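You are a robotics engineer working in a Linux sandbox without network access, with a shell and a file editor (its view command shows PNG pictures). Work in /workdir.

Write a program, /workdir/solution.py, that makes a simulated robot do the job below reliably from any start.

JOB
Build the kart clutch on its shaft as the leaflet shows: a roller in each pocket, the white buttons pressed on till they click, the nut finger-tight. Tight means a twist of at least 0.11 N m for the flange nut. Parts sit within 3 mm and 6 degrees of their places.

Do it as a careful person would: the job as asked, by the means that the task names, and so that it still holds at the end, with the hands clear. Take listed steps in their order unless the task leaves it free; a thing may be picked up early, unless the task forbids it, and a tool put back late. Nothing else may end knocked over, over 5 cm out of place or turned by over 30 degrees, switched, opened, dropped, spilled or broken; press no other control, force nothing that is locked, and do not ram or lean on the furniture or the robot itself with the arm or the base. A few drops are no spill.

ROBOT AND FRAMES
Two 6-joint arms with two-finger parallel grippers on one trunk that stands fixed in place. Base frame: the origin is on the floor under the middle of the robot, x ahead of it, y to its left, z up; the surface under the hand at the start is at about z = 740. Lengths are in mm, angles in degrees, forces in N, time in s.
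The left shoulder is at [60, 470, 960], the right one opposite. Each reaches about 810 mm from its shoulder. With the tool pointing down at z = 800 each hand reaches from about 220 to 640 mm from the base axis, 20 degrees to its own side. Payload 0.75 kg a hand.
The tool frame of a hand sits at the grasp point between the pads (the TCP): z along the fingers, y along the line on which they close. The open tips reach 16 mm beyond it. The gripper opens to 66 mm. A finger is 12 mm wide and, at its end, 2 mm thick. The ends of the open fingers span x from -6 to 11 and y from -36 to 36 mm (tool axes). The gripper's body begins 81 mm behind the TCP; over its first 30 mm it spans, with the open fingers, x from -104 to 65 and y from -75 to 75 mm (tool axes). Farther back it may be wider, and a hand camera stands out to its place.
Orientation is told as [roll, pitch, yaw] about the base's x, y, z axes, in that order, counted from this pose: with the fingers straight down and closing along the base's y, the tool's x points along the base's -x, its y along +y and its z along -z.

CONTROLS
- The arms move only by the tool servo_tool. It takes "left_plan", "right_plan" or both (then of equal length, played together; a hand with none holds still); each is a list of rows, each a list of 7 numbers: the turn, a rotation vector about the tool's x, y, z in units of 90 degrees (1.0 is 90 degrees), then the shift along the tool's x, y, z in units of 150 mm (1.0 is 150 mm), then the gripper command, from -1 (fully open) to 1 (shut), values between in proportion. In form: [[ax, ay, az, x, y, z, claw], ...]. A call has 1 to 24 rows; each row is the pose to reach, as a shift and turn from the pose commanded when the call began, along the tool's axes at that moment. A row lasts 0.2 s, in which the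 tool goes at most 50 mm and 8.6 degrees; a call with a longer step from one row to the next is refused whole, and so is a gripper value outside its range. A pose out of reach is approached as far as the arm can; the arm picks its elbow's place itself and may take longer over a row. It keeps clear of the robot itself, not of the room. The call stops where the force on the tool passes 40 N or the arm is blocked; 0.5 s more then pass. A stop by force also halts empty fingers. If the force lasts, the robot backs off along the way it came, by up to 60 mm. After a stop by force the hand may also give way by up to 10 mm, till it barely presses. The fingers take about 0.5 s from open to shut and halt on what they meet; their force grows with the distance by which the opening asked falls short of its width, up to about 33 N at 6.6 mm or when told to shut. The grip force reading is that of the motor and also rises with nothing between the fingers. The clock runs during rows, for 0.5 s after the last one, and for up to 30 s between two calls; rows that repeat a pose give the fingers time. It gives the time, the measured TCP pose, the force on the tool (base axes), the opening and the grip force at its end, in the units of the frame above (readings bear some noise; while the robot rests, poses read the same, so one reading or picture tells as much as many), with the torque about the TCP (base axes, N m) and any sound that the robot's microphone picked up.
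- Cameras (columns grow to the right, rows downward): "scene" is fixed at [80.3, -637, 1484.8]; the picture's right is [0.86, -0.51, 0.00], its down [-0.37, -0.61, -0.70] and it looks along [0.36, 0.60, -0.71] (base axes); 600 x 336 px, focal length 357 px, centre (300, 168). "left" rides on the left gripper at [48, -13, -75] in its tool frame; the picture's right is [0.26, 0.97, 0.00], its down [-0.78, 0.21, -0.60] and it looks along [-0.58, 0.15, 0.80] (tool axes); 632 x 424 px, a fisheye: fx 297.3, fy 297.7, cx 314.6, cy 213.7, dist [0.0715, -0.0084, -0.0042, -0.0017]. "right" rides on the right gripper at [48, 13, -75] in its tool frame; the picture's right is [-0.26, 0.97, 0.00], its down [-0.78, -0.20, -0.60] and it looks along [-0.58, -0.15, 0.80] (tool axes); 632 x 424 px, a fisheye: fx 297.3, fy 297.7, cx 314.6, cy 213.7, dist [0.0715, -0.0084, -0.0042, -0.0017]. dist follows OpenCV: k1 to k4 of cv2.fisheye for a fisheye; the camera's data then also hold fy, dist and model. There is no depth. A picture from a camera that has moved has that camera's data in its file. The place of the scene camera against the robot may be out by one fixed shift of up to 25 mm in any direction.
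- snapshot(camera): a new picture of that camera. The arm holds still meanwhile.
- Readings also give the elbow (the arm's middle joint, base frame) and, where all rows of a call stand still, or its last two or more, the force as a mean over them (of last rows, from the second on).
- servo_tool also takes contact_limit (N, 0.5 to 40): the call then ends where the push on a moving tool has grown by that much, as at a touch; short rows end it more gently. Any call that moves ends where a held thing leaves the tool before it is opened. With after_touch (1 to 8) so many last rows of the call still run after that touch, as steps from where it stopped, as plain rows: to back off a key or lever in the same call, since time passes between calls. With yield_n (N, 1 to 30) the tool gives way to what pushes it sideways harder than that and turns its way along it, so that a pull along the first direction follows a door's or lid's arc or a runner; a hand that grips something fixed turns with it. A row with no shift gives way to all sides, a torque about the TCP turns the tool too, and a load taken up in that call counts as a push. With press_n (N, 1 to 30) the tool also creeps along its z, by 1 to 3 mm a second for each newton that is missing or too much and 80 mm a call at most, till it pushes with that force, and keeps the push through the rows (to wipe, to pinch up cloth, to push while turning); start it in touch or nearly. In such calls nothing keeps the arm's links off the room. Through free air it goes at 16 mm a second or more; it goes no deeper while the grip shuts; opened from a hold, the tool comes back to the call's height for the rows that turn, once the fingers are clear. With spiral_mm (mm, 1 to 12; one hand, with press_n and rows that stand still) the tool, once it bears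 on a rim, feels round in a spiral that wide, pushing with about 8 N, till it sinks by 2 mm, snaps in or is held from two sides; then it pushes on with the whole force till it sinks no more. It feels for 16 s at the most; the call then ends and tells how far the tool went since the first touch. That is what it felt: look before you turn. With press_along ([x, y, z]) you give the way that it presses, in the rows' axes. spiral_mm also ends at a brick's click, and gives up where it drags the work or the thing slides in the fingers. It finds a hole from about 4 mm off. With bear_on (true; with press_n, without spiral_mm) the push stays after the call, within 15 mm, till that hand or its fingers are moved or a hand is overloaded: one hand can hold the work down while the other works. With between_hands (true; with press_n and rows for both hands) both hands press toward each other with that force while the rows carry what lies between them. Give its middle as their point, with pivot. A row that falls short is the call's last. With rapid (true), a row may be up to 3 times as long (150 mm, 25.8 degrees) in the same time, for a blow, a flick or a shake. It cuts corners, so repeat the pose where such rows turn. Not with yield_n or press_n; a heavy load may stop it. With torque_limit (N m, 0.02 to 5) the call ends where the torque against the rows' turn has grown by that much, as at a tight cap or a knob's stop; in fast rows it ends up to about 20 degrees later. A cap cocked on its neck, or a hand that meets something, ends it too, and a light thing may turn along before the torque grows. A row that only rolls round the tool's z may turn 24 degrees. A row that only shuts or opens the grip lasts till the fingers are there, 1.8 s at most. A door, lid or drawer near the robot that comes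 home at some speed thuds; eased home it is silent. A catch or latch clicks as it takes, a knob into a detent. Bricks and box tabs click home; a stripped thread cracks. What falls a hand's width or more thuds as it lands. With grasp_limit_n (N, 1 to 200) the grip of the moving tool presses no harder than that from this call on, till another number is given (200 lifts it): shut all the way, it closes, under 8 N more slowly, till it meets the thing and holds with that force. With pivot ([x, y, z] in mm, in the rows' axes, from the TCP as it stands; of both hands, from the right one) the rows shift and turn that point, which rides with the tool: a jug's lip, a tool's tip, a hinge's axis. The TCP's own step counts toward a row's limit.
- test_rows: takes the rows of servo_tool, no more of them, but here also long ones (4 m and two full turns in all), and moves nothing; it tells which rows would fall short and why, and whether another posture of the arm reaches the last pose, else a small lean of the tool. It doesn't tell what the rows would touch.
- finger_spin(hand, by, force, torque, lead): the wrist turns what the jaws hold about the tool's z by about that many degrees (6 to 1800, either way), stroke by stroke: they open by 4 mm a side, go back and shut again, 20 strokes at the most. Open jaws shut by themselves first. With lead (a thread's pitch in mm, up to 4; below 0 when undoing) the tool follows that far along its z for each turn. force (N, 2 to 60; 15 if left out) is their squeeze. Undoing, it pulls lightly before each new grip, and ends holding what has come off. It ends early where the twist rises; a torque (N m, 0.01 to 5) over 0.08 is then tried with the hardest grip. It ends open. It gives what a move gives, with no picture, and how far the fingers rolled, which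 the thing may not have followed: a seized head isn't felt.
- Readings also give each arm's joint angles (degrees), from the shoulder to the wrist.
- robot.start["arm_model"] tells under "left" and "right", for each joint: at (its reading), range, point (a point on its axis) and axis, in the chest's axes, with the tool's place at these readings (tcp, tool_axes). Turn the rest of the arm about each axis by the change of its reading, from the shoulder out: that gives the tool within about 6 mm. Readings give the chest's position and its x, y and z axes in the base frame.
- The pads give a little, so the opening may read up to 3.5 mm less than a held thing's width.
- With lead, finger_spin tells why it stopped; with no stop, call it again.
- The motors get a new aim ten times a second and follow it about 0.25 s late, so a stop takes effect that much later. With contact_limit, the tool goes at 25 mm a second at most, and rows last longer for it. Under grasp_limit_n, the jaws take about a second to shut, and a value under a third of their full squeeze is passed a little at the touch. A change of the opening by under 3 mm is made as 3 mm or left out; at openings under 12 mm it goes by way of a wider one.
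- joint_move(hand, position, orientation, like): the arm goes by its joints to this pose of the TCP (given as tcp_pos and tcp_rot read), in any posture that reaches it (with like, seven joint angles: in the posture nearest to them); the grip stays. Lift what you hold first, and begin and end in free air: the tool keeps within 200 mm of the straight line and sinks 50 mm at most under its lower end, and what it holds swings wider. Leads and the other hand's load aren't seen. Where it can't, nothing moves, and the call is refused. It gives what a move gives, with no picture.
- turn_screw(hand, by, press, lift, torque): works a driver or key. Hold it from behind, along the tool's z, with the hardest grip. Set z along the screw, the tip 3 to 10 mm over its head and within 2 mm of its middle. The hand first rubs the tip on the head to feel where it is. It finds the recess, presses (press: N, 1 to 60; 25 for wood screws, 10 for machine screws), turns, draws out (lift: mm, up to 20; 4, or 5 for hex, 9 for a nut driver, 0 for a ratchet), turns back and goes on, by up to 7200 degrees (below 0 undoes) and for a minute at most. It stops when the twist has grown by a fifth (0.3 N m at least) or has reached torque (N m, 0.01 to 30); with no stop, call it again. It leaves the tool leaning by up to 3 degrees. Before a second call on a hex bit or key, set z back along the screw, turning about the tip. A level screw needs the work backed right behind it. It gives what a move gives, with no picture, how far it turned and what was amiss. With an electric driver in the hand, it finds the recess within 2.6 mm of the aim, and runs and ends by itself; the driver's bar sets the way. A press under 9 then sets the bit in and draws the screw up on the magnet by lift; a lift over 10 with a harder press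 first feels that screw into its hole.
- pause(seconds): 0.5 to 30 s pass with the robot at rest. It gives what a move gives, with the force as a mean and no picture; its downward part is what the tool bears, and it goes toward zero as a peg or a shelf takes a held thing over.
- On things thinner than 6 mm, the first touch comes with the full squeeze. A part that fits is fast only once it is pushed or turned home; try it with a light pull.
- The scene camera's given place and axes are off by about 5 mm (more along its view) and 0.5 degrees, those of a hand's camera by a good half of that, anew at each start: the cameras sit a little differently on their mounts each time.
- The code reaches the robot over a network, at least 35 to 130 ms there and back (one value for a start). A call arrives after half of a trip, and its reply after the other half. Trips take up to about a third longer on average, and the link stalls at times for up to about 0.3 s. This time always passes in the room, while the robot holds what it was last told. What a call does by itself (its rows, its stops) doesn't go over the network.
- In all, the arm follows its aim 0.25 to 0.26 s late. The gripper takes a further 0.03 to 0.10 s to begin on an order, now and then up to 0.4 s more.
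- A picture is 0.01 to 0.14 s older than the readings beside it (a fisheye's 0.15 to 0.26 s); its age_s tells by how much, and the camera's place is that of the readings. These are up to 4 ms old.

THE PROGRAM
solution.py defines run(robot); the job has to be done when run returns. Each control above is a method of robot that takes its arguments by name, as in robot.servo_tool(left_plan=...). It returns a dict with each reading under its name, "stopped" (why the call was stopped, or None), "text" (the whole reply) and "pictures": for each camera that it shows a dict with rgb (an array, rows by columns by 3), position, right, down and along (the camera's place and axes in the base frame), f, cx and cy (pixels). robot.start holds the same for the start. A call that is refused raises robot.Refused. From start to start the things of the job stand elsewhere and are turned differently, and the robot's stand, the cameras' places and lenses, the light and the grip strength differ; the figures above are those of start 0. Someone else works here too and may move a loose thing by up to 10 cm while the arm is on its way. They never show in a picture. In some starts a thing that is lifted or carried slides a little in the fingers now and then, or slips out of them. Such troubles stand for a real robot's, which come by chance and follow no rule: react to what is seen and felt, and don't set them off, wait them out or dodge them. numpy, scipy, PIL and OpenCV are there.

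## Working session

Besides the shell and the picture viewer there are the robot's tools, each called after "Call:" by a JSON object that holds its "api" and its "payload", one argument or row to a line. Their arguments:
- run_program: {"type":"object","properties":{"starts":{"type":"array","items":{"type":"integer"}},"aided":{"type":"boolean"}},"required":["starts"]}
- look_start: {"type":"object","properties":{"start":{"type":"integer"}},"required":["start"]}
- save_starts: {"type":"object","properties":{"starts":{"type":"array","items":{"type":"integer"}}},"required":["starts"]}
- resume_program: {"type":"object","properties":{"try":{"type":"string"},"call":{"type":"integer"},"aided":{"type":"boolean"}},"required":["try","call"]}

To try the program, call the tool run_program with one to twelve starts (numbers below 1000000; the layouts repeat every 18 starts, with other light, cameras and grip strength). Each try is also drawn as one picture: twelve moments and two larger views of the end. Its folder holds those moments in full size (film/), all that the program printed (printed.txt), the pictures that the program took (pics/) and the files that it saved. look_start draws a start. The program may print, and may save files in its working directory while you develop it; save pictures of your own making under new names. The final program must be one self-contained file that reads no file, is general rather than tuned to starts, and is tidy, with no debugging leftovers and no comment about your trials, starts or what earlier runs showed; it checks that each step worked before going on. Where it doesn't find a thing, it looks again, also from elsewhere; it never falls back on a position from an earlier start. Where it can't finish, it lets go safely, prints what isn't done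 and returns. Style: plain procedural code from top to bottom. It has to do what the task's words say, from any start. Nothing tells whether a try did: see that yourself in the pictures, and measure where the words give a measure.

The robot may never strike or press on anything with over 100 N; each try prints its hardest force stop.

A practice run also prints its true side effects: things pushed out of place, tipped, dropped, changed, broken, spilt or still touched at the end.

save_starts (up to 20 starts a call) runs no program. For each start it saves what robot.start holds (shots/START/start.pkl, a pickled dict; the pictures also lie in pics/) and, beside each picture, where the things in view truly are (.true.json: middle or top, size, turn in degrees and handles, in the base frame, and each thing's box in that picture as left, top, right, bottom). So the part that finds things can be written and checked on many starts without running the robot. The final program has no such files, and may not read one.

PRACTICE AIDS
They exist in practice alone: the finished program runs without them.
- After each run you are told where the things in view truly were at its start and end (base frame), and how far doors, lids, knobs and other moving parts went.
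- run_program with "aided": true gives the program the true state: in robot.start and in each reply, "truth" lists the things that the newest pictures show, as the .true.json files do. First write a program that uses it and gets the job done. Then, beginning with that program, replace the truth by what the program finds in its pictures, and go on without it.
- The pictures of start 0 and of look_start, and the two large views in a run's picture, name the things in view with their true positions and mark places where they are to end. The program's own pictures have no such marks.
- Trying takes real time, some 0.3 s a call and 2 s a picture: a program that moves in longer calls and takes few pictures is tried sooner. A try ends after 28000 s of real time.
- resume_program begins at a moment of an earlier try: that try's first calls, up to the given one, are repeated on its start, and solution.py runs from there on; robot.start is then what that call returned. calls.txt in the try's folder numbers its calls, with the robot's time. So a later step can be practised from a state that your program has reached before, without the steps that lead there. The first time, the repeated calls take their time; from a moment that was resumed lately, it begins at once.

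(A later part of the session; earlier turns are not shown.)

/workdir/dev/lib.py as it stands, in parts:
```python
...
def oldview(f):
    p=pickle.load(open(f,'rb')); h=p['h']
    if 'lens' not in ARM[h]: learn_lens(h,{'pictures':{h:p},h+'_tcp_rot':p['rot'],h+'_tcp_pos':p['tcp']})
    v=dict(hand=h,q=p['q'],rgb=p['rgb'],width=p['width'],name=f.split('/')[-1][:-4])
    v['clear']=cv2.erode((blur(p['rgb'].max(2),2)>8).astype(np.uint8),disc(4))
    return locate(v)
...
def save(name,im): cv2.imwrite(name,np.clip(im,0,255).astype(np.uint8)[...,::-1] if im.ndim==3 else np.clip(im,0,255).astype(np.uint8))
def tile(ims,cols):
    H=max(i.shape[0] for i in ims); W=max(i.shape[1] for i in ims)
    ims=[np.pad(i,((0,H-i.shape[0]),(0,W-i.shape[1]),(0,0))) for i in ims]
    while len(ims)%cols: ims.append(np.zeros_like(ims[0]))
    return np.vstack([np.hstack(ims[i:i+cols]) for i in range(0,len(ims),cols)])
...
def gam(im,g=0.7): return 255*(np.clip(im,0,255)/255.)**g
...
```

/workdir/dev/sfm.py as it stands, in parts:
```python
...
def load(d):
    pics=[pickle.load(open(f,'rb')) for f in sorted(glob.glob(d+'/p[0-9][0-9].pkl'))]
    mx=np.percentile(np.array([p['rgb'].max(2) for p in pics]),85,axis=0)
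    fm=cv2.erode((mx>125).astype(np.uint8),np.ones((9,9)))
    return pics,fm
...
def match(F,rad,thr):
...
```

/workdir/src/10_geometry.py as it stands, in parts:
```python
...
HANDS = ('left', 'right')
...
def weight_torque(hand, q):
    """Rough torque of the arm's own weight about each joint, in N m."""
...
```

```bash
cd /workdir && cat src/10_geometry.py src/20_camera.py
```

```text
import cv2
import numpy as np
from scipy.spatial.transform import Rotation

# ---------------------------------------------------------------- geometry

HANDS = ('left', 'right')
OTHER = {'left': 'right', 'right': 'left'}
UP = np.array([0.0, 0.0, 1.0])
TOOL_DOWN = np.diag([-1.0, 1.0, -1.0])
TABLE = 740.0


def rot(vector):
    """Rotation matrix of a rotation vector in degrees."""
    return cv2.Rodrigues(np.radians(np.asarray(vector, float)))[0]


def rotvec(matrix):
    return Rotation.from_matrix(matrix).as_rotvec(degrees=True)


def rot_x(angle):
    return rot([angle, 0, 0])


def rot_y(angle):
    return rot([0, angle, 0])


def rot_z(angle):
    return rot([0, 0, angle])


def wrap(angle, period=360.0):
    return (angle + period / 2) % period - period / 2


def unit(vector):
    return vector / np.maximum(np.linalg.norm(vector, axis=-1, keepdims=True), 1e-9)


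def heading(angle):
    """Level unit vector at an azimuth in degrees."""
    return np.array([np.cos(np.radians(angle)), np.sin(np.radians(angle)), 0.0])


def azimuth(vector):
    return np.degrees(np.arctan2(vector[1], vector[0]))


def gap(a, b):
    """Level distance between two points."""
    return np.hypot(a[0] - b[0], a[1] - b[1])


def at_height(point, z):
    return np.array([point[0], point[1], z], float)


def tool_turn(facing, lean):
    """Tool axes with the camera looking toward `facing` and the fingers leaning that way."""
    return rot_z(facing) @ rot_y(-lean) @ TOOL_DOWN


# ---------------------------------------------------------------- kinematics
# Joint vectors: base turn, shoulder, elbow, forearm roll, wrist pitch, tool roll.

SHOULDER = {'left': np.array([60.0, 470.0, 959.6]), 'right': np.array([60.0, -470.0, 959.6])}
UPPER_ARM = np.array([60.0, 0.0, 300.0])
FOREARM, HAND_LENGTH = 300.0, 199.4
MIRROR = np.array([-1, 1, 1, -1, 1, -1])


def chain(hand, q):
    """Tool position and axes, and each joint's axis and pivot."""
    base = rot_z(q[0])
    upper = base @ rot_y(q[1])
    fore = upper @ rot_y(q[2])
    rolled = fore @ rot_z(q[3])
    pitched = rolled @ rot_y(q[4])
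    tool = pitched @ rot_z(q[5])
    shoulder = SHOULDER[hand]
    elbow = shoulder + upper @ UPPER_ARM
    wrist = elbow + FOREARM * fore[:, 2]
    axes = np.array([base[:, 2], upper[:, 1], fore[:, 1], rolled[:, 2], pitched[:, 1], tool[:, 2]])
    pivots = np.array([shoulder, shoulder, elbow, wrist, wrist, wrist])
    return wrist + HAND_LENGTH * tool[:, 2], tool, axes, pivots


def forward(hand, q):
    return chain(hand, q)[:2]


def jacobian(hand, q):
    """Tool shift (mm) and turn (degrees) for each degree of each joint."""
    tip, _, axes, pivots = chain(hand, q)
    return np.vstack([np.radians(np.cross(axes, tip - pivots).T), axes.T])


def inverse(hand, position, turn):
    """Elbow-up joint angles for a tool pose, or None beyond the arm's length."""
    wrist = position - HAND_LENGTH * turn[:, 2] - SHOULDER[hand]
    reach, upper = np.linalg.norm(wrist), np.linalg.norm(UPPER_ARM)
    if not 60 < reach < upper + FOREARM - 0.01:
        return None
    crank = np.degrees(np.arctan2(UPPER_ARM[0], UPPER_ARM[2]))
    lift = np.arccos((upper ** 2 + reach ** 2 - FOREARM ** 2) / (2 * upper * reach))
    bend = np.arccos((reach ** 2 - upper ** 2 - FOREARM ** 2) / (2 * upper * FOREARM))
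    q0 = azimuth(wrist)
    q1 = np.degrees(np.arctan2(np.hypot(wrist[0], wrist[1]), wrist[2]) - lift) - crank
    q2 = np.degrees(bend) + crank
    rest = (rot_z(q0) @ rot_y(q1 + q2)).T @ turn
    pitch = np.degrees(np.arccos(np.clip(rest[2, 2], -1, 1)))
    return np.array([q0, q1, q2, azimuth(rest[:, 2]), pitch, azimuth([-rest[2, 0], rest[2, 1]])])


def weight_torque(hand, q):
    """Rough torque of the arm's own weight about each joint, in N m."""
    _, tool, axes, pivots = chain(hand, q)
    shoulder, elbow, wrist = pivots[1:4]
    places = np.array([(shoulder + elbow) / 2, (elbow + wrist) / 2, wrist, wrist + 90 * tool[:, 2]])
    masses = np.array([1.2, 1.0, 0.6, 0.7])
    carried = np.arange(6)[:, None] <= np.array([1, 2, 4, 5])
    levers = ((places - pivots[:, None]) * (masses * carried)[..., None]).sum(1)
    return (np.cross(levers, -0.0098 * UP) * axes).sum(1)


def read_joints(hand, reply):
    """Joint angles of a reply, sharpened with the finer tool and elbow readings."""
    listed = np.delete(reply[hand + '_joint angles'], 2) * (MIRROR if hand == 'left' else 1)
    turn = Rotation.from_euler('xyz', reply[hand + '_tcp_rot'], degrees=True).as_matrix() @ TOOL_DOWN
    tip, tool, axes, pivots = chain(hand, listed)
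    elbow = np.zeros((3, 6))
    elbow[:, :2] = np.radians(np.cross(axes[:2], pivots[2] - pivots[:2]).T)
    weights = np.repeat([10, 20, 2, 25], [3, 3, 3, 6])
    rows = np.vstack([jacobian(hand, listed), elbow, np.eye(6)])
    errors = np.r_[reply[hand + '_tcp_pos'] - tip, rotvec(turn @ tool.T),
                   reply[hand + '_elbow'] - pivots[2], np.zeros(6)]
    return listed + np.linalg.lstsq(rows * weights[:, None], errors * weights, rcond=None)[0]


# ---------------------------------------------------------------- true poses
# The readings come from the motors. The true pose is the read one corrected by
# joint offsets, sag under the arm's weight, and a shifted base and camera mount.

TERMS = {'offset': [1.0, 1.5, 1.5, 2.0, 2.0, 3.0], 'sag': [0.0, 0.05, 0.1, 0.2, 0.2, 0.0],
         'base_shift': [1.5] * 3, 'base_turn': [0.15] * 3, 'mount_shift': [3.0] * 3, 'mount_turn': [0.3] * 3}
ARM = {hand: {term: np.zeros(len(spread)) for term, spread in TERMS.items()} for hand in HANDS}


def true_tool(hand, q):
    """True tool position and axes at these joint readings."""
    arm = ARM[hand]
    tip, tool = forward(hand, q + arm['offset'] + arm['sag'] * weight_torque(hand, q))
    base = rot(arm['base_turn'])
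    return SHOULDER[hand] + arm['base_shift'] + base @ (tip - SHOULDER[hand]), base @ tool


def joints_for(hand, position, turn):
    """Joint readings at which the tool truly has this pose, or None."""
    arm = ARM[hand]
    back = rot(arm['base_turn']).T
    q = inverse(hand, SHOULDER[hand] + back @ (position - SHOULDER[hand] - arm['base_shift']), back @ turn)
    if q is None:
        return None
    return q - arm['offset'] - arm['sag'] * weight_torque(hand, q)


def mount(hand):
    """The camera's place and axes in the tool frame."""
    arm = ARM[hand]
    place, axes = arm['lens']['mount']
    return place + arm['mount_shift'], rot(arm['mount_turn']) @ axes


def locate(view):
    """Give a picture its true tool and camera pose."""
    tip, tool = true_tool(view['hand'], view['q'])
    place, axes = mount(view['hand'])
    view.update(tip=tip, tool=tool, eye=tip + tool @ place, axes=tool @ axes)
    return view


# ---------------------------------------------------------------- pictures

def learn_lens(hand, reply):
    picture = reply['pictures'][hand]
    tool = Rotation.from_euler('xyz', reply[hand + '_tcp_rot'], degrees=True).as_matrix() @ TOOL_DOWN
    axes = np.array([picture['right'], picture['down'], picture['along']]).T
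    ARM[hand]['lens'] = {
        'focal': np.array([picture['f'], picture.get('fy', picture['f'])]),
        'centre': np.array([picture['cx'], picture['cy']]),
        'dist': np.array(picture['dist']) if 'dist' in picture else None,
        'mount': (tool.T @ (np.array(picture['position']) - reply[hand + '_tcp_pos']),
                  Rotation.from_matrix(tool.T @ axes).as_matrix())}


def to_pixels(hand, local):
    """Pixels of points given in the camera's axes."""
    lens = ARM[hand]['lens']
    side = np.maximum(np.hypot(local[..., 0], local[..., 1]), 1e-9)
    angle = np.arctan2(side, local[..., 2])
    if lens['dist'] is None:
        radius = np.tan(np.minimum(angle, 1.5))
    else:
        angle = np.minimum(angle, 1.4)
        radius = angle * np.polyval(np.r_[lens['dist'][::-1], 1], angle ** 2)
    return lens['centre'] + lens['focal'] * local[..., :2] * (radius / side)[..., None]


def project(view, points):
    return to_pixels(view['hand'], (points - view['eye']) @ view['axes'])


def sample(image, pixels, interpolation=cv2.INTER_LINEAR):
    """Values of an image at an array of pixel positions; zero outside."""
    grid = np.ascontiguousarray(pixels.reshape(-1, pixels.shape[-2], 2), np.float32)
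    values = cv2.remap(image, grid, None, interpolation)
    return values.reshape(pixels.shape[:-1] + image.shape[2:])


def blur(image, sigma):
    return cv2.GaussianBlur(image, (0, 0), sigma)


def disc(radius):
    return cv2.getStructuringElement(cv2.MORPH_ELLIPSE, (2 * int(radius) + 1,) * 2)


def level_grid(low, high, z, step=1.0):
    """Points of a level rectangle; rows run along x, columns along y."""
    x, y = np.meshgrid(np.arange(low[0], high[0], step), np.arange(low[1], high[1], step), indexing='ij')
    return np.dstack([x, y, np.full_like(x, z)])


def top_view(view, grid, flattest=0.5):
    """The picture resampled on a level grid, and where that is of use."""
    pixels = project(view, grid)
    steepness = (view['eye'][2] - grid[..., 2]) / np.linalg.norm(grid - view['eye'], axis=-1)
    seen = (sample(view['clear'], pixels, cv2.INTER_NEAREST) > 0) & (steepness > flattest)
    return sample(view['rgb'], pixels).astype(np.float32), seen
```

```bash
cd /workdir && cat src/30_calibration.py src/40_edges.py dev/lib.py dev/e6.py
```

```text
# ---------------------------------------------------------------- self-calibration

BENCH_LOW, BENCH_HIGH = (150, -720), (790, 720)


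def grain_marks(view):
    """Knots and specks of the bench top: places, rays in the camera's axes, descriptors."""
    low = np.maximum(view['eye'][:2] - 480, BENCH_LOW)
    grid = level_grid(low, np.minimum(view['eye'][:2] + 480, BENCH_HIGH), TABLE)
    top, seen = top_view(view, grid)
    logs = np.log(blur(top, 1.2) + 8)
    tint = logs - np.median(logs[seen], axis=0)
    light = tint.mean(2)
    wood = seen & (np.linalg.norm(tint - light[..., None], axis=2) < 0.17) & (light > -0.6)
    wood = cv2.morphologyEx(wood.astype(np.uint8), cv2.MORPH_CLOSE, disc(4)) & seen
    grey, weight = np.log(top.mean(2) + 8), wood.astype(np.float32)
    detail = (grey - blur(grey * weight, 12) / (blur(weight, 12) + 1e-4)) * weight
    detail = np.clip(128 + 300 * blur(detail, 0.9), 0, 255).astype(np.uint8)
    sift = cv2.SIFT_create(nfeatures=1500, contrastThreshold=0.012, edgeThreshold=6)
    spots = {k.pt: cv2.KeyPoint(*k.pt, k.size, 0, k.response, k.octave)
             for k in sift.detect(detail, cv2.erode(wood, disc(6))) if k.size < 14}
    if len(spots) < 12:
        return None
    spots, descriptors = sift.compute(detail, list(spots.values()))
    places = np.array([grid[0, 0] + [k.pt[1] - 0.25, k.pt[0] - 0.25, 0] for k in spots])
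    return places, unit((places - view['eye']) @ view['axes']), descriptors


def match_marks(a, b, radius, tolerance):
    """Rays of the marks that two pictures have in common."""
    apart = np.hypot(*(a[0][:, None, k] - b[0][None, :, k] for k in range(2)))
    unlike = (a[2] ** 2).sum(1)[:, None] + (b[2] ** 2).sum(1) - 2 * a[2] @ b[2].T + 1e8 * (apart > radius)
    nearest = unlike.argmin(1)
    best = np.partition(unlike, 1, axis=1)
    first = np.flatnonzero((best[:, 0] < 300 ** 2) & (best[:, 0] < 0.72 * best[:, 1])
                           & (unlike.argmin(0)[nearest] == np.arange(len(nearest))))
    if len(first) < 12:
        return None
    warp, agreed = cv2.findHomography(a[0][first, :2], b[0][nearest[first], :2], cv2.RANSAC, tolerance)
    if warp is None or agreed.sum() < 12:
        return None
    first = first[agreed.ravel() > 0]
    return a[1][first], b[1][nearest[first]]


def adjust_terms(views, pairs):
    """Fit the correction terms so that matched rays meet on the bench; gives the misfit in mm."""
    slots = [(hand, term, k, spread) for hand in HANDS for term, spreads in TERMS.items()
             for k, spread in enumerate(spreads) if spread]
    spreads = np.array([slot[3] for slot in slots])
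    owners = [np.concatenate([[pair[k]] * len(pair[2]) for pair in pairs]) for k in (0, 1)]
    rays = [np.concatenate([pair[k] for pair in pairs]) for k in (2, 3)]

    def misfit(values):
        for (hand, term, k, _), value in zip(slots, values):
            ARM[hand][term][k] = value
        eyes = np.array([locate(view)['eye'] for view in views])
        axes = np.array([view['axes'] for view in views])
        hits, ranges = [], 0
        for owner, ray in zip(owners, rays):
            way = np.einsum('nij,nj->ni', axes[owner], ray)
            length = (TABLE - eyes[owner, 2]) / way[:, 2]
            hits.append(eyes[owner, :2] + way[:, :2] * length[:, None])
            ranges = ranges + length
        return ((hits[0] - hits[1]) * (700 / ranges)[:, None]).ravel()

    values = np.array([ARM[hand][term][k] for hand, term, k, _ in slots])
    for softness in (8, 3, 1.5, 0.7, 0.7):
        errors = misfit(values)
        slopes = np.array([misfit(values + 0.01 * step) - errors for step in np.eye(len(slots))]).T / 0.01
        weighted = slopes.T * (0.5 / (1 + (errors / softness) ** 2))
        values -= np.linalg.solve(weighted @ slopes + np.diag(spreads ** -2.0),
                                  weighted @ errors + values / spreads ** 2)
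    return np.median(np.abs(misfit(values)))


def calibrate(views):
    """Find the arms' correction terms from the survey; tells whether that worked."""
    for radius, tolerance in ((90, 3.0), (7, 1.3)):
        marks = [grain_marks(locate(view)) for view in views]
        pairs = []
        for i, a in enumerate(marks):
            for j, b in enumerate(marks[:i]):
                common = match_marks(a, b, radius, tolerance) if a and b else None
                if common:
                    pairs.append((i, j) + common)
        if len(pairs) < len(views):
            return False
        misfit = adjust_terms(views, pairs)
    tied = [views[k]['hand'] for k in {k for pair in pairs for k in pair[:2]}]
    print('calibration: %d marks, misfit %.2f mm' % (sum(len(pair[2]) for pair in pairs), misfit))
    return misfit < 0.7 and all(tied.count(hand) >= 6 for hand in HANDS)


# ---------------------------------------------------------------- matching outlines
# An outline is an array of short 3D strokes: [..., n, (point, direction), xyz].

def circle(radius, z, count=48, centre=(0, 0)):
    angles = np.linspace(0, 2 * np.pi, count, endpoint=False)
    out = np.c_[np.cos(angles), np.sin(angles), np.zeros(count)]
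    return np.stack([radius * out + [centre[0], centre[1], z], np.cross(UP, out)], 1)


def segment(a, b, count=6):
    a, b = np.array(a, float), np.array(b, float)
    points = a + np.outer((np.arange(count) + 0.5) / count, b - a)
    return np.stack([points, np.tile(unit(b - a), (count, 1))], 1)


def posed(outline, position, turn):
    return outline @ turn.T + np.array([position, np.zeros(3)])


def edge_field(view, sigma):
    """Colour gradient products of a picture, and where they are free of the fingers."""
    if ('edges', sigma) not in view:
        image = blur(np.sqrt(view['rgb'].astype(np.float32) + 4), sigma)
        dx, dy = (cv2.Sobel(image, cv2.CV_32F, k, 1 - k, scale=sigma / 8) for k in (1, 0))
        products = [(a * b).sum(2) for a, b in ((dx, dx), (dx, dy), (dy, dy))]
        view['edges', sigma] = np.dstack(products) * view['clear'][..., None]
    return view['edges', sigma]


def edge_support(view, outline, sigma=0.8):
    """For each stroke, how clearly the picture has an edge along it (0 to 1)."""
    pixels = project(view, outline[..., 0, :])
    along = unit(project(view, outline[..., 0, :] + 0.2 * outline[..., 1, :]) - pixels)
    xx, xy, yy = np.moveaxis(sample(edge_field(view, sigma), pixels), -1, 0)
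    across = xx * along[..., 1] ** 2 - 2 * xy * along[..., 0] * along[..., 1] + yy * along[..., 0] ** 2
    strength = np.maximum(across, 0) / np.sqrt(xx + yy + 1e-6) * (across / (xx + yy + 1e-6))
    return strength / (strength + 0.5)


import glob, pickle, sys, time
for f in sorted(glob.glob('/workdir/src/[1-8]*.py')): exec(compile(open(f).read(),f,'exec'))
np.set_printoptions(precision=2,suppress=True,linewidth=170)
def oldview(f):
    p=pickle.load(open(f,'rb')); h=p['h']
    if 'lens' not in ARM[h]: learn_lens(h,{'pictures':{h:p},h+'_tcp_rot':p['rot'],h+'_tcp_pos':p['tcp']})
    v=dict(hand=h,q=p['q'],rgb=p['rgb'],width=p['width'],name=f.split('/')[-1][:-4])
    v['clear']=cv2.erode((blur(p['rgb'].max(2),2)>8).astype(np.uint8),disc(4))
    return locate(v)
def showcal():
    for h in HANDS: print(h,{k:np.round(ARM[h][k],2).tolist() for k in TERMS})
def save(name,im): cv2.imwrite(name,np.clip(im,0,255).astype(np.uint8)[...,::-1] if im.ndim==3 else np.clip(im,0,255).astype(np.uint8))
def tile(ims,cols):
    H=max(i.shape[0] for i in ims); W=max(i.shape[1] for i in ims)
    ims=[np.pad(i,((0,H-i.shape[0]),(0,W-i.shape[1]),(0,0))) for i in ims]
    while len(ims)%cols: ims.append(np.zeros_like(ims[0]))
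    return np.vstack([np.hstack(ims[i:i+cols]) for i in range(0,len(ims),cols)])
def rays_of(view,uv):
    L=ARM[view['hand']]['lens']; xy=(np.asarray(uv,float).reshape(-1,2)-L['centre'])/L['focal']; rd=np.linalg.norm(xy,axis=1)
    th=np.linspace(0,1.4,2000); t=np.interp(rd,th*np.polyval(np.r_[L['dist'][::-1],1],th**2),th)
    return np.c_[xy*(np.sin(t)/np.maximum(rd,1e-9))[:,None],np.cos(t)]@view['axes'].T
def gam(im,g=0.7): return 255*(np.clip(im,0,255)/255.)**g
def rect_h(v,c,z,half,s=6):
    a=np.arange(-half*s,half*s+1)/s; X,Y=np.meshgrid(a,a,indexing='ij')
    return sample(v['rgb'],project(v,np.dstack([c[0]+X,c[1]+Y,z+0*X])),cv2.INTER_CUBIC).astype(np.float32)
def rect_v(v,c,z0,z1,half,s=6,ticks=True):
    side=unit(np.cross(UP,at_height(c,0)-at_height(v['eye'],0)))
    Z,U=np.meshgrid(np.arange(z1*s,z0*s,-1)/s,np.arange(-half*s,half*s+1)/s,indexing='ij')
    im=np.ascontiguousarray(gam(sample(v['rgb'],project(v,at_height(c,0)+U[...,None]*side+Z[...,None]*UP),cv2.INTER_CUBIC)).astype(np.uint8))
    for z in range(int(z0),int(z1)):
        if z%5==0: cv2.line(im,(0,int((z1-z)*s)),(8,int((z1-z)*s)),(0,0,255),1); cv2.putText(im,str(z-740),(9,int((z1-z)*s)+4),0,0.35,(0,0,255),1)
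    for u in range(-half,half+1):
        cv2.line(im,((u+half)*s,0),((u+half)*s,9 if u%5==0 else 4),(0,0,255),1)
    return im
def circ(c,r,z,n=90):
    a=np.linspace(0,2*np.pi,n,endpoint=False); return np.c_[c[0]+r*np.cos(a),c[1]+r*np.sin(a),np.full(n,z)]
def draw(v,curves,box,s=4,g=0.7):
    x0,y0,x1,y1=box; im=np.ascontiguousarray(cv2.resize(gam(v['rgb'][y0:y1,x0:x1],g).astype(np.uint8),None,fx=s,fy=s,interpolation=cv2.INTER_CUBIC))
    for P in curves:
        for p in (project(v,P)-[x0,y0]+0.5)*s-0.5: cv2.circle(im,(int(round(p[0])),int(round(p[1]))),1,(255,0,0),-1)
    return im
def around(v,P,half):
    u=project(v,np.array(P,float)).round().astype(int); x0=int(np.clip(u[0]-half,0,632-2*half)); y0=int(np.clip(u[1]-half,0,424-2*half)); return (x0,y0,x0+2*half,y0+2*half)
def old4(n,h):
    p=pickle.load(open('/workdir/runs/004_start0/'+n+'.pkl','rb')); R=Rotation.from_euler('xyz',p['rot'],degrees=True).as_matrix()@TOOL_DOWN
    v=dict(hand=h,q=inverse(h,np.array(p['tcp']),R),rgb=p['rgb'],width=p['width'],name=n); v['clear']=np.ones((424,632),np.uint8); return locate(v)
def rect_l(v,c,yaw,z,u0,u1,w,s=10,g=0.8):
    U,W=np.meshgrid(np.arange(u0*s,u1*s+1)/s,np.arange(-w*s,w*s+1)/s)
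    P=at_height(c,z)+U[...,None]*heading(yaw)+W[...,None]*heading(yaw-90)
    im=np.ascontiguousarray(gam(sample(v['rgb'],project(v,P),cv2.INTER_CUBIC),g).astype(np.uint8))
    for u in range(int(u0),int(u1)+1):
        x=int((u-u0)*s); cv2.line(im,(x,0),(x,8 if u%5==0 else 4),(0,0,255),1)
        if u%10==0: cv2.putText(im,str(u),(x-6,20),0,0.35,(0,0,255),1)
    for u in range(-w,w+1): cv2.line(im,(0,int((u+w)*s)),(8 if u%5==0 else 4,int((u+w)*s)),(0,0,255),1)
    return im
import pickle
LOG=[]; ARM={h:dict(grip=-1.0) for h in HANDS}
def note(r):
    for h in HANDS: ARM[h]['q']=read_joints(h,r); ARM[h]['width']=r[h+'_width']
    return r
def send(robot,h,qs,tag='',**kw):
    p0,Ra=forward(h,ARM[h]['cmd']); rows=[]
    for q in qs:
        p,R=forward(h,q); rows.append(list(rotvec(Ra.T@R)/90)+list(Ra.T@(p-p0)/150)+[ARM[h]['grip']])
    qb=ARM[h]['q']
    r=note(robot.servo_tool(**{h+'_plan':rows},**kw)); ARM[h]['cmd']=qs[-1]
    LOG.append((tag,h,np.array(qs),qb,ARM[h]['q'],{k:v for k,v in r.items() if k not in('pictures','truth')}))
    if r['stopped'] or 'reach' in r['text']: print(tag,r['text'])
    return r
def jm(robot,h,q):
    p,R=forward(h,q); r=note(robot.joint_move(hand=h,position=list(p),orientation=list(Rotation.from_matrix(R@TOOL_DOWN.T).as_euler('xyz',degrees=True)))); ARM[h]['cmd']=np.array(q,float)
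def glide(robot,h,q,tag='glide'):
    q0=ARM[h]['cmd']; q=np.array(q,float); ps=[forward(h,q0+(q-q0)*t) for t in np.linspace(0,1,21)]
    L=max(max(np.linalg.norm(a[0]-b[0])/48,np.linalg.norm(rotvec(a[1].T@b[1]))/8.2) for a,b in zip(ps,ps[1:]))*20
    n=int(np.ceil(L*1.0))+4
    if n>24: glide(robot,h,(q0+q)/2,tag); return glide(robot,h,q,tag)
    v=np.minimum(1,np.minimum(np.arange(1,n+1)/2,((np.arange(n)[::-1]+1)/4)**2)); t=np.cumsum(v)/v.sum()
    return send(robot,h,[q0+(q-q0)*a for a in t],tag)
def snap(robot,h,name):
    r=note(robot.pause(seconds=0.5))
    pic=dict(robot.snapshot(camera=h)['pictures'][h]); pic.update(q=ARM[h]['q'],h=h,width=ARM[h]['width'],tcp=r[h+'_tcp_pos'],rot=r[h+'_tcp_rot'])
    pickle.dump(pic,open(name+'.pkl','wb'))
SURVEY=np.array([[27,41,46,21,86,-109],[2,23,72,-21,84,-89],[8,28,70,-17,118,-12],[0,32,60,14,118,21],[18,32,62,18,117,2],[35,38,47,17,77,90],[45,32,66,-10,62,40],[11,-7,112,17,89,7]],float)
def mir(h,q): return np.array(q,float)*(MIRROR if h=='left' else 1)
def survey(robot):
    note(robot.start)
    for h in HANDS: jm(robot,h,mir(h,SURVEY[-1]))
    for h in HANDS:
        for k,q in enumerate(SURVEY):
            glide(robot,h,mir(h,q)); snap(robot,h,'s_%s%d'%(h,k))
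```

View /workdir/start0/pics/000_scene.png

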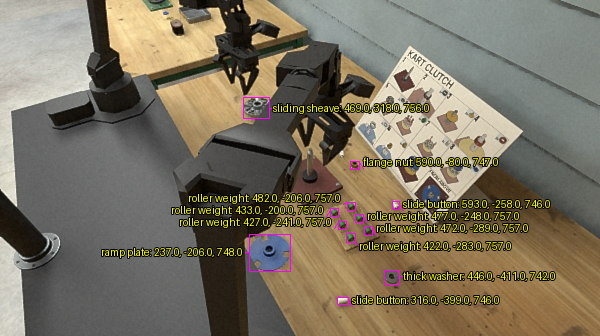

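```bash
cd /workdir && ls runs/010_start0 | tr '\n' ' '; ls shots/0 shots/0/pics; cat shots/0/pics/*scene*.true.json | head -c 2500; cat dev/e7.py; ls *.png /tmp/*.png 2>/dev/null | head -50
```

```text
btn0.pkl btn1.pkl btn2.pkl btn3.pkl btn4.pkl calls.txt f_left0.pkl f_left14.pkl f_left32.pkl f_left48.pkl f_left66.pkl f_right0.pkl f_right14.pkl f_right32.pkl f_right48.pkl f_right66.pkl film film.png fixed0.pkl fixed1.pkl idler0.pkl idler1.pkl log.pkl nut0.pkl nut1.pkl pics printed.txt ramp0.pkl ramp1.pkl roll0.pkl roll1.pkl s_left0.pkl s_left1.pkl s_left2.pkl s_left3.pkl s_left4.pkl s_left5.pkl s_left6.pkl s_left7.pkl s_right0.pkl s_right1.pkl s_right2.pkl s_right3.pkl s_right4.pkl s_right5.pkl s_right6.pkl s_right7.pkl shaft0.pkl shaft1.pkl shaft2.pkl shaft3.pkl slide0.pkl slide1.pkl slide2.pkl slide3.pkl slide4.pkl slide5.pkl slide6.pkl solution.py spacer0.pkl spacer1.pkl wash0.pkl wash1.pkl shots/0:
pics
start.pkl

shots/0/pics:
000_left.json
000_left.png
000_left.true.json
000_right.json
000_right.png
000_right.true.json
000_scene.json
000_scene.png
000_scene.true.json
{"time_s": 0.0, "things": [{"name": "shaft spacer", "centre": [565.0, 206.0, 745.0], "size": [32.0, 32.0, 10.0], "yaw": 155.0, "tilt": 0, "foot_top_z": [740.0, 750.0]}, {"name": "fixed sheave", "centre": [253.0, -58.0, 769.0], "size": [104.0, 104.0, 58.0], "yaw": -47.0, "tilt": 0, "foot_top_z": [740.0, 798.0]}, {"name": "idler bushing", "centre": [452.0, 67.0, 747.0], "size": [34.0, 34.0, 14.0], "yaw": -117.0, "tilt": 0, "foot_top_z": [740.0, 754.0]}, {"name": "sliding sheave", "centre": [469.0, 318.0, 756.0], "size": [104.0, 104.0, 32.0], "yaw": -55.0, "tilt": 0, "foot_top_z": [740.0, 772.0], "box": [243, 97, 269, 118]}, {"name": "roller weight", "centre": [433.0, -200.0, 757.0], "size": [18.0, 18.0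, 13.0], "yaw": -7.0, "tilt": 90, "foot_top_z": [747.0, 766.0], "box": [330, 208, 338, 216]}, {"name": "roller weight", "centre": [427.0, -241.0, 757.0], "size": [18.0, 18.0, 13.0], "yaw": -7.0, "tilt": 90, "foot_top_z": [747.0, 766.0], "box": [338, 221, 346, 229]}, {"name": "roller weight", "centre": [422.0, -283.0, 757.0], "size": [18.0, 18.0, 13.0], "yaw": -7.0, "tilt": 90, "foot_top_z": [747.0, 766.0], "box": [346, 233, 355, 242]}, {"name": "roller weight", "centre": [482.0, -206.0, 757.0], "size": [18.0, 18.0, 13.0], "yaw": -7.0, "tilt": 90, "foot_top_z": [747.0, 766.0], "box": [347, 202, 355, 210]}, {"name": "roller weight", "centre": [477.0, -248.0, 757.0], "size": [18.0, 18.0, 13.0], "yaw": -7.0, "tilt": 90, "foot_top_z": [747.0, 766.0], "box": [355, 214, 363, 222]}, {"name": "roller weight", "centre": [472.0, -289.0, 757.0], "size": [18.0, 18.0, 13.0], "yaw": -7.0, "tilt": 90, "foot_top_z": [747.0, 766.0], "box": [364, 226, 372, 235]}, {"name": "ramp plate", "centre": [237.0, -206.0, 748.0], "size": [100.0, 99.0, 16.0], "yaw": 169.0, "tilt": 0, "foot_top_z": [740.0, 756.0], "box": [249, 234, 290, 271]}, {"name": "thick washer", "centre": [446.0, -411.0, 742.0], "size": [32.0, 32.0, 5.0], "yaw": 103.0, "tilt": 0, "foot_top_z": [740.0, 745.0], "box": [384, 270, 399, 284]}, {"name": "slide button", "centre": [593.0, -258.0, 746.0], "size": [13.0, 13.0, 21.0], "yaw": 70.0, "tilt": 90, "foot_top_z": [740.0, 753.0], "box": [392, 201, 399, 209]}, {"name": "slide button", "centre": [585.0, -22.0, 746.0], "size": [13.0, 13.0, 21.0], "yaw": 57.0, "tilt": 90, "foot_top_z": [740.0, 753.0]}, {"name": "slide button", "centre": [316.0, -399.0, 746.0], "size": [13.0, 13.0, 21.0], "yaw": -26.0, "tilt": 90, "foot_top_z": [740.0, 753.0], "box": [337, 297, 348, 304]}, {"ndef run(robot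):
    survey(robot)
    def look(h,name,p,facing,lean,up=True):
        if up:
            a,R=forward(h,ARM[h]['cmd'])
            if a[2]<900: glide(robot,h,inverse(h,at_height(a,910),R))
        q=inverse(h,np.array(p,float)+[0,0,14],tool_turn(facing,lean))
        if up: glide(robot,h,inverse(h,at_height(p,910),tool_turn(facing,lean)))
        glide(robot,h,q); 
        if name: snap(robot,h,name)
    h='left'
    for k,(f,l) in enumerate([(0,0),(0,-30),(90,-15),(-90,-15),(0,35),(60,40),(-60,35)]): look(h,'slide%d'%k,[469,318,800 if l<30 else 785],f,l,k==0)
    for k,(f,l) in enumerate([(-30,10),(-30,45)]): look(h,'spacer%d'%k,[565,206,775],f,l,k==0)
    for k,(f,l) in enumerate([(-30,0),(-30,45)]): look(h,'idler%d'%k,[452,67,780],f,l,k==0)
    for k,(f,l) in enumerate([(-70,0),(-70,45)]): look(h,'fixed%d'%k,[253,-58,830] if k==0 else [245,-20,790],f,l,k==0)
    for h in HANDS:
        look(h,'',[330,330 if h=='left' else -500,880],0,-10)
        for w in (66,48,32,14,0):
            ARM[h]['grip']=1-w/33; send(robot,h,[ARM[h]['cmd']]*4); snap(robot,h,'f_%s%d'%(h,w))
        ARM[h]['grip']=-1.0
    h='right'
    for k,(f,l) in enumerate([(-26,0),(64,0),(-26,45),(140,45),(64,45)]): look(h,'btn%d'%k,[316,-399,770],f,l,k==0)
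    for k,(f,l) in enumerate([(0,-20),(0,45)]): look(h,'wash%d'%k,[446,-411,772],f,l,k==0)
    for k,(f,l) in enumerate([(-7,-20),(83,45)]): look(h,'roll%d'%k,[422,-283,790],f,l,k==0)
    for k,(f,l) in enumerate([(45,-20),(80,40)]): look(h,'ramp%d'%k,[237,-206,785],f,l,k==0)
    for k,(f,l) in enumerate([(36,25),(36,45)]): look(h,'nut%d'%k,[585,-85,780],f,l,k==0)
    for k,(p,f,l) in enumerate([([450,-58,885],45,-5),([450,-58,875],45,50),([420,-90,850],45,55),([415,-95,800],45,45)]): look(h,'shaft%d'%k,p,f,l,k==0)
    pickle.dump(LOG,open('log.pkl','wb'))
/tmp/a.png
/tmp/b.png
/tmp/c.png
/tmp/m0.png
/tmp/m1.png
/tmp/m2.png
```

```bash
cd /workdir && cat > /tmp/t.py <<'E'
exec(open('/workdir/dev/lib.py').read())
ARM.update(pickle.load(open('dev/cal0.pkl','rb')))
names=['slide0','slide4','fixed0','idler0','btn0','roll0','ramp0','shaft0','shaft1']
ims=[gam(oldview('runs/010_start0/%s.pkl'%n)['rgb']) for n in names]
save('/tmp/a.png',tile(ims,3))
E
python3 /tmp/t.py; ls runs/003_start0/pics
```

```text
000_left.json
000_left.png
000_right.json
000_right.png
000_scene.json
000_scene.png
003_right.json
003_right.png
005_right.json
005_right.png
008_right.json
008_right.png
010_right.json
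010_right.png
012_right.json
012_right.png
014_right.json
014_right.png
016_right.json
016_right.png
```

View /tmp/a.png

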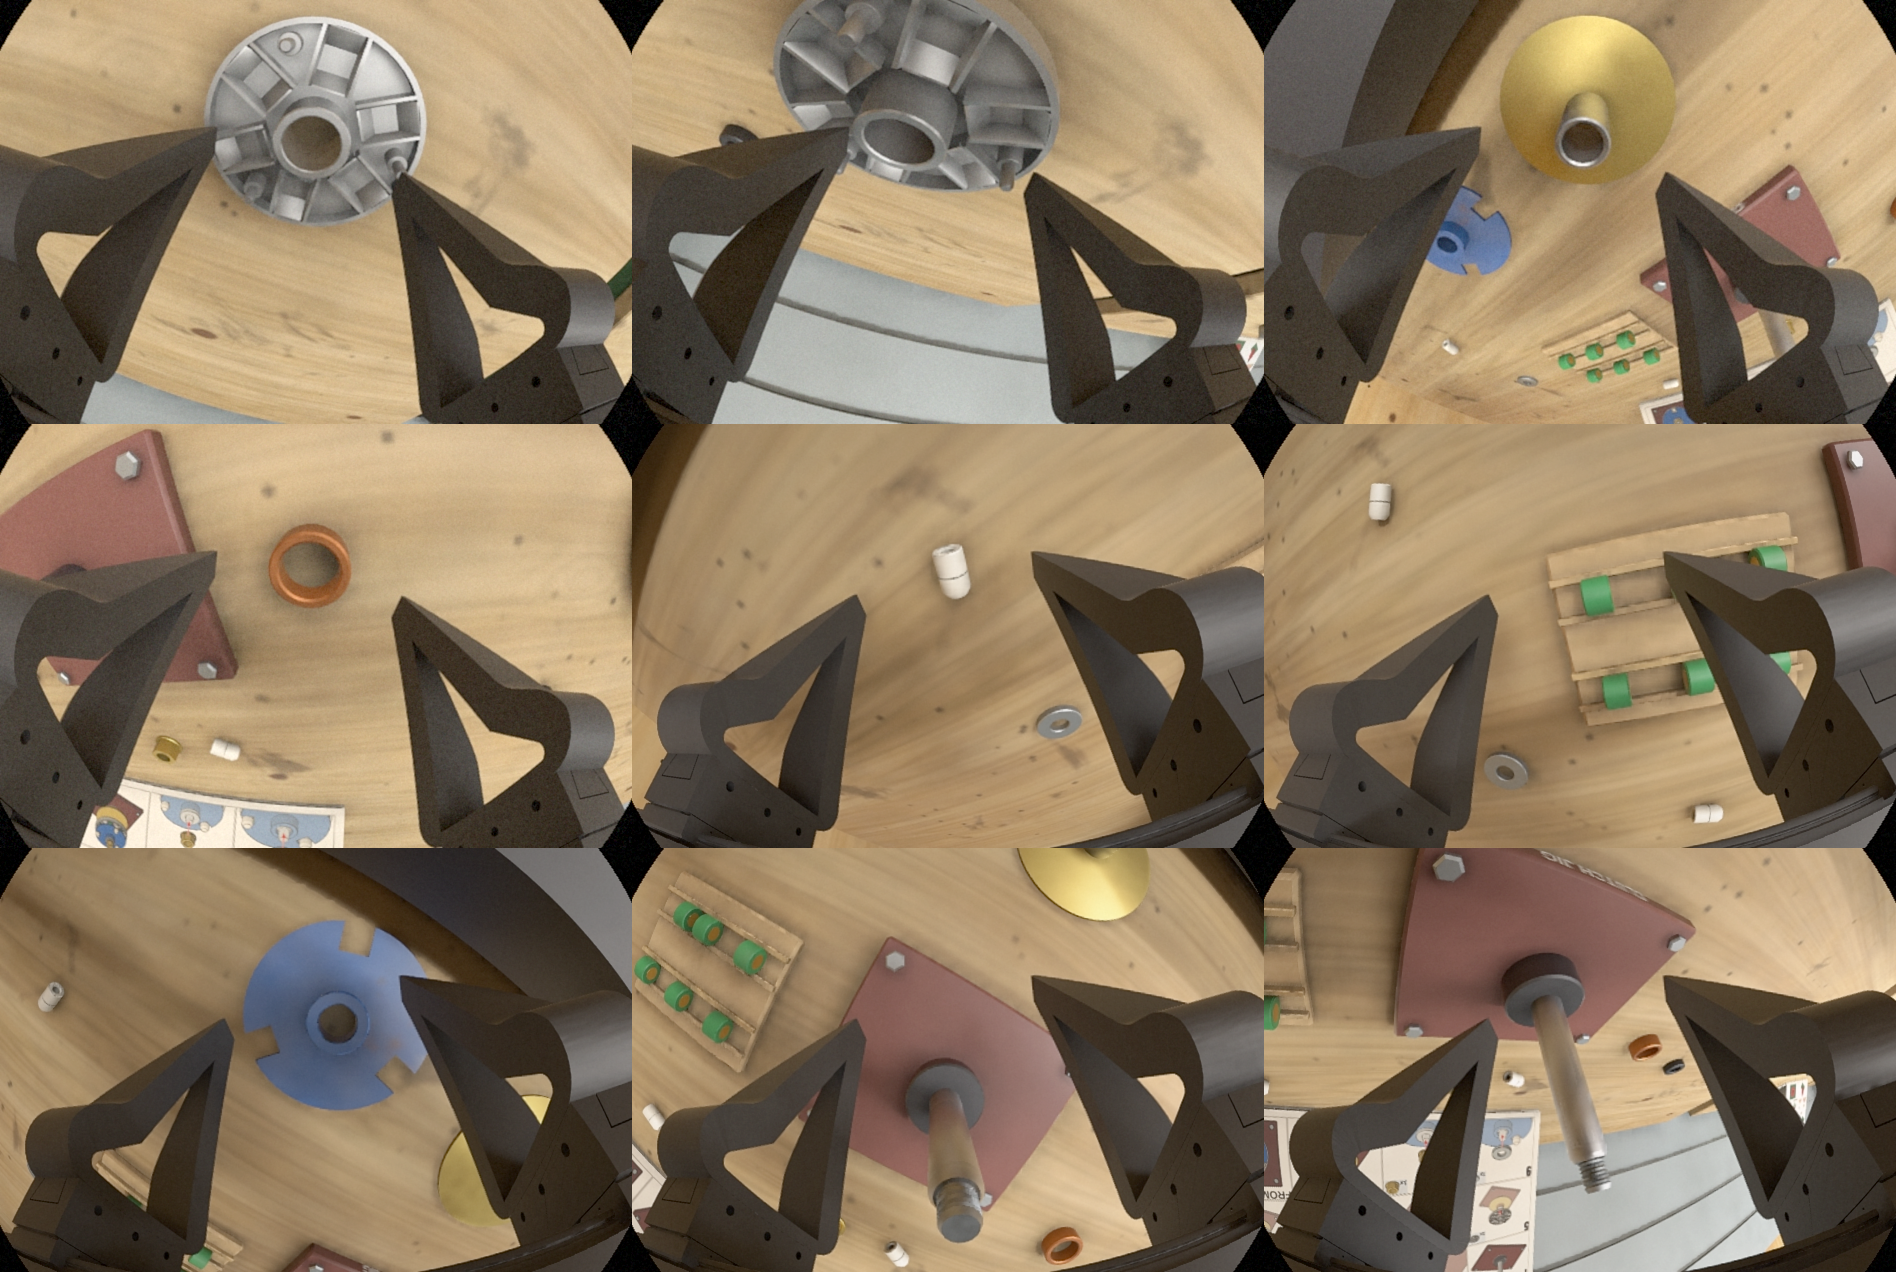

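```bash
cd /workdir && cat > /tmp/t.py <<'E'
exec(open('/workdir/dev/lib.py').read())
L=pickle.load(open('runs/010_start0/log.pkl','rb'))
print(len(L)); print(L[3][5]['text'])
for h in HANDS:
    D=[(qs,qb,qa,r) for t,hh,qs,qb,qa,r in L if hh==h and np.abs(qs[-1]-qa).max()<3 and not r['stopped']]
    for k in range(6):
        X=[];Y=[]
        for qs,qb,qa,r in D:
            if abs(qa[k]-qb[k])<1: continue
            t=weight_torque(h,qa)[k]; s=np.sign(qa[k]-qb[k])
            X.append([t,1,s,s*abs(t)]); Y.append(qs[-1][k]-qa[k])
        X=np.array(X);Y=np.array(Y); out=[]
        for n in (3,4):
            w=np.linalg.lstsq(X[:,:n],Y,rcond=None)[0]; out.append((w,np.std(Y-X[:,:n]@w)))
        print(h,k,len(Y),'tau',X[:,0].min().round(2),X[:,0].max().round(2),out[0][0],'%.3f'%out[0][1],out[1][0],'%.3f'%out[1][1])
E
python3 /tmp/t.py; tail -30 runs/010_start0/calls.txt | cut -c1-150
```

```text
85
t: 20.2
left_tcp_pos: [468.4, 425.8, 996.1]
left_tcp_rot: [-3.0, 33.9, 16.2]
left_contact_force: [-5.0, 0.4, -2.4]
left_ft_torque: [0.02, 0.02, 0.0]
left_width: 66.0
left_grip_force: 0.1
left_joint angles: [0.4, 32.9, 0.0, 60.6, 13.7, 117.9, 20.5]
left_elbow: [272.9, 469.1, 1180.0]
right_tcp_pos: [310.2, -362.0, 996.2]
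right_tcp_rot: [14.5, 17.1, 3.7]
right_contact_force: [2.6, 0.9, -0.3]
right_ft_torque: [-0.04, -0.05, -0.03]
right_width: 66.0
right_grip_force: 0.2
right_joint angles: [11.3, -5.9, 0.0, 112.1, 16.6, 89.0, 7.2]
right_elbow: [88.0, -463.9, 1264.9]
left joints allow a turn about the tool's z of: [190.0, -150.0]
chest position: [0.1, 0.2, 960.2]
chest axes: [[1.0, 0.0, 0.0], [0.0, 1.0, 0.0], [0.0, 0.0, 1.0]]
left 0 20 tau 0.0 0.0 [ 0.   -0.11  0.15] 0.466 [ 0.   -0.11  0.15  0.  ] 0.466
left 1 28 tau 5.81 12.97 [-0.1  -0.06  0.55] 0.574 [-0.1  -0.14  0.05  0.05] 0.571
left 2 29 tau 3.07 5.45 [-0.04 -0.09  0.59] 0.378 [-0.06  0.01  0.33  0.06] 0.377
left 3 24 tau -0.27 0.22 [-0.59 -0.1   0.22] 0.380 [-0.57 -0.14  0.39 -1.62] 0.360
left 4 27 tau -0.38 0.4 [-0.94 -0.07  0.17] 0.274 [-0.95 -0.08  0.15  0.15] 0.274
left 5 25 tau -0.0 0.0 [0.   0.07 0.35] 0.357 [0.   0.07 0.35 0.  ] 0.357
right 0 20 tau 0.0 0.0 [0.   0.03 0.32] 0.136 [0.   0.03 0.32 0.  ] 0.136
right 1 26 tau 3.58 12.32 [-0.11 -0.02  0.61] 0.174 [-0.12 -0.01  0.35  0.03] 0.156
right 2 28 tau 0.7 5.45 [-0.08  0.01  0.39] 0.263 [-0.07 -0.02  0.46 -0.02] 0.262
right 3 22 tau -0.31 0.24 [-0.48  0.06  0.29] 0.430 [-0.44  0.06  0.45 -1.25] 0.415
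right 4 28 tau -0.43 0.18 [-0.56 -0.11  0.12] 0.199 [-0.55 -0.11  0.13 -0.02] 0.199
right 5 25 tau -0.0 0.0 [-0.   -0.03  0.45] 0.466 [-0.   -0.03  0.45  0.  ] 0.466
170 257.5 s servo_tool
171 261.4 s servo_tool
172 263.4 s servo_tool
173 264.4 s pause
174 264.5 s snapshot
175 265.5 s servo_tool
176 266.5 s pause
177 266.6 s snapshot
178 268.5 s servo_tool
179 270.5 s servo_tool
180 272.0 s servo_tool
181 273.1 s pause
182 273.1 s snapshot
183 275.1 s servo_tool
184 276.1 s pause
185 276.2 s snapshot
186 278.1 s servo_tool
187 279.7 s servo_tool
188 281.4 s servo_tool
189 282.4 s pause
190 282.5 s snapshot
191 286.4 s servo_tool
192 287.5 s pause
193 287.5 s snapshot
194 289.3 s servo_tool
195 290.4 s pause
196 290.4 s snapshot
197 292.2 s servo_tool
198 293.2 s pause
199 293.3 s snapshot
```

```bash
cd /workdir && cat > /tmp/t.py <<'E'
exec(open('/workdir/dev/lib.py').read())
L=pickle.load(open('runs/010_start0/log.pkl','rb'))
import re
for i,(t,hh,qs,qb,qa,r) in enumerate(L):
    extra=[l for l in r['text'].split('\n') if not re.match(r'(t:|left_|right_|chest|left joints|right joints)',l)]
    if extra or r['stopped']: print(i,hh,r['stopped'],extra)
print([k for k in L[0][5]])
E
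python3 /tmp/t.py; python3 - <<'E'
import pickle,numpy as np,json,glob
for s in range(18):
    T={}
    for f in glob.glob('/workdir/shots/%d/pics/*.true.json'%s):
        j=json.load(open(f))
        if s==0: print(j.keys())
        for t in j['things']: T[(t['name'],tuple(t['centre']))]=t
    out=[]
    for (n,c),t in T.items():
        if n.startswith('roller w'): continue
        out.append('%s(%d,%d)'%(n.split()[0][:3]+n.split()[-1][:1],c[0],c[1]))
    print(s,' '.join(out))
E
```

```text
37 left None ["left hand out of reach, approached as far as the arm can: row 3 (row 3: the arm would meet the robot's body; short by 9.0 mm and 3.0 degrees)"]
40 left None ['left hand out of reach, approached as far as the arm can: row 6 (row 6: joint 5 at its end (1 is at the shoulder); short by 32.0 mm and 7.0 degrees)']
74 right None ["right hand out of reach, approached as far as the arm can: row 2 (row 2: the arm would meet the robot's body; short by 5.0 mm and 2.0 degrees)"]
76 right stopped in row 7 (right hand): the force on the tool passed its limit at 42 N (the readings are from after the stop); the commanded pose is now the measured one ['right hand out of reach, approached as far as the arm can: row 7 (row 7: joint 2 at its end (1 is at the shoulder); short by 30.0 mm and 4.0 degrees)', 'stops so far: 1, the hardest at 42 N', 'stopped in row 7 (right hand): the force on the tool passed its limit at 42 N (the readings are from after the stop); the commanded pose is now the measured one']
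77 right stopped in row 5 (right hand): the force on the tool passed its limit at 52 N (the readings are from after the stop); the commanded pose is now the measured one ['stops so far: 2, the hardest at 52 N', 'stopped in row 5 (right hand): the force on the tool passed its limit at 52 N (the readings are from after the stop); the commanded pose is now the measured one']
78 right None ['stops so far: 2, the hardest at 52 N']
79 right None ['stops so far: 2, the hardest at 52 N']
80 right None ['right hand out of reach, approached as far as the arm can: row 5 (row 5: joint 2 at its end (1 is at the shoulder); short by 15.0 mm and 5.0 degrees)', 'stops so far: 2, the hardest at 52 N']
81 right None ['stops so far: 2, the hardest at 52 N']
82 right None ['stops so far: 2, the hardest at 52 N']
83 right None ["right hand out of reach, approached as far as the arm can: row 6 (row 6: the arm can't take that pose from this posture; short by 8.0 mm and 3.0 degrees)", 'stops so far: 2, the hardest at 52 N']
84 right None ['stops so far: 2, the hardest at 52 N']
['stopped', 'text', 't', 'left_tcp_pos', 'left_tcp_rot', 'left_contact_force', 'left_ft_torque', 'left_width', 'left_grip_force', 'left_joint angles', 'left_elbow', 'right_tcp_pos', 'right_tcp_rot', 'right_contact_force', 'right_ft_torque', 'right_width', 'right_grip_force', 'right_joint angles', 'right_elbow', "left joints allow a turn about the tool's z of", 'chest position', 'chest axes']
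dict_keys(['time_s', 'things'])
dict_keys(['time_s', 'things'])
dict_keys(['time_s', 'things'])
0 shas(565,206) fixs(253,-58) idlb(452,67) slis(469,318) ramp(237,-206) thiw(446,-411) slib(593,-258) slib(585,-22) slib(316,-399) flan(590,-80)
1 shas(388,-214) fixs(549,59) idlb(396,-281) slis(445,302) ramp(271,-251) thiw(659,-99) slib(489,-473) slib(594,-131) slib(565,-439) flan(654,-365)
2 shas(556,-149) fixs(426,90) idlb(490,-14) slis(435,268) ramp(299,-425) thiw(587,-89) slib(539,-229) slib(521,-89) slib(360,-73) flan(269,-214)
3 shas(365,81) fixs(506,87) idlb(278,166) slis(644,225) ramp(498,-446) thiw(340,-143) slib(626,-76) slib(362,-374) slib(406,-477) flan(475,-9)
4 shas(439,174) fixs(253,-49) idlb(460,104) slis(487,340) ramp(453,-532) thiw(255,-284) slib(296,-156) slib(383,-429) slib(581,-296) flan(605,-65)
5 shas(449,-14) fixs(312,64) idlb(557,-46) slis(462,234) ramp(426,-579) thiw(308,-238) slib(394,-342) slib(544,-569) slib(612,-294) flan(574,-168)
6 shas(314,99) fixs(414,236) idlb(520,153) slis(533,405) ramp(423,-388) thiw(500,-128) slib(389,-271) slib(307,3) slib(451,-285) flan(478,-71)
7 shas(379,76) fixs(369,206) idlb(581,-18) slis(573,359) ramp(474,-425) thiw(250,-370) slib(369,-111) slib(187,-178) slib(395,-311) flan(303,-15)
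8 shas(562,82) fixs(694,325) idlb(624,-152) slis(279,292) ramp(563,-433) thiw(360,-334) slib(388,-220) slib(408,-287) slib(689,-253) flan(395,-82)
9 shas(358,-119) fixs(559,152) idlb(623,-194) slis(362,349) ramp(639,-382) thiw(464,53) slib(614,-113) slib(601,-64) slib(325,-445) flan(463,-522)
10 shas(268,-4) fixs(492,80) idlb(356,221) slis(518,286) ramp(509,-486) thiw(606,-129) slib(370,-88) slib(567,-361) flan(594,-19) rolr(405,-267)
11 shas(355,-49) fixs(521,141) idlb(629,226) slis(603,336) ramp(613,-464) thiw(483,-334) slib(330,-235) slib(363,-126) slib(621,-40) flan(423,34)
12 shas(276,-2) fixs(573,338) idlb(522,205) slis(380,208) ramp(648,-257) thiw(497,-238) slib(353,85) slib(603,7) slib(302,-75) flan(585,165)
13 shas(383,-50) fixs(539,327) idlb(366,340) slis(412,491) ramp(316,-269) thiw(566,-183) slib(413,-221) slib(495,-172) slib(594,201) flan(566,89)
14 shas(593,-293) fixs(557,107) idlb(340,-252) slis(315,99) ramp(473,-557) thiw(587,-378) slib(378,-389) slib(646,-306) flan(571,-435) rolr(478,-317)
15 shas(414,147) fixs(545,118) idlb(348,-61) slis(481,389) ramp(576,-361) thiw(605,-76) slib(600,-216) slib(267,-293) slib(366,-130) flan(246,-130)
16 shas(356,-51) fixs(458,38) idlb(553,-72) slis(591,213) ramp(364,-490) thiw(600,-174) slib(553,-307) slib(397,-603) slib(449,-286) flan(548,-245)
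17 shas(478,279) fixs(491,148) idlb(330,210) slis(358,357) ramp(492,-436) thiw(319,66) slib(548,20) slib(618,-167) slib(315,-290) flan(290,-233)
```

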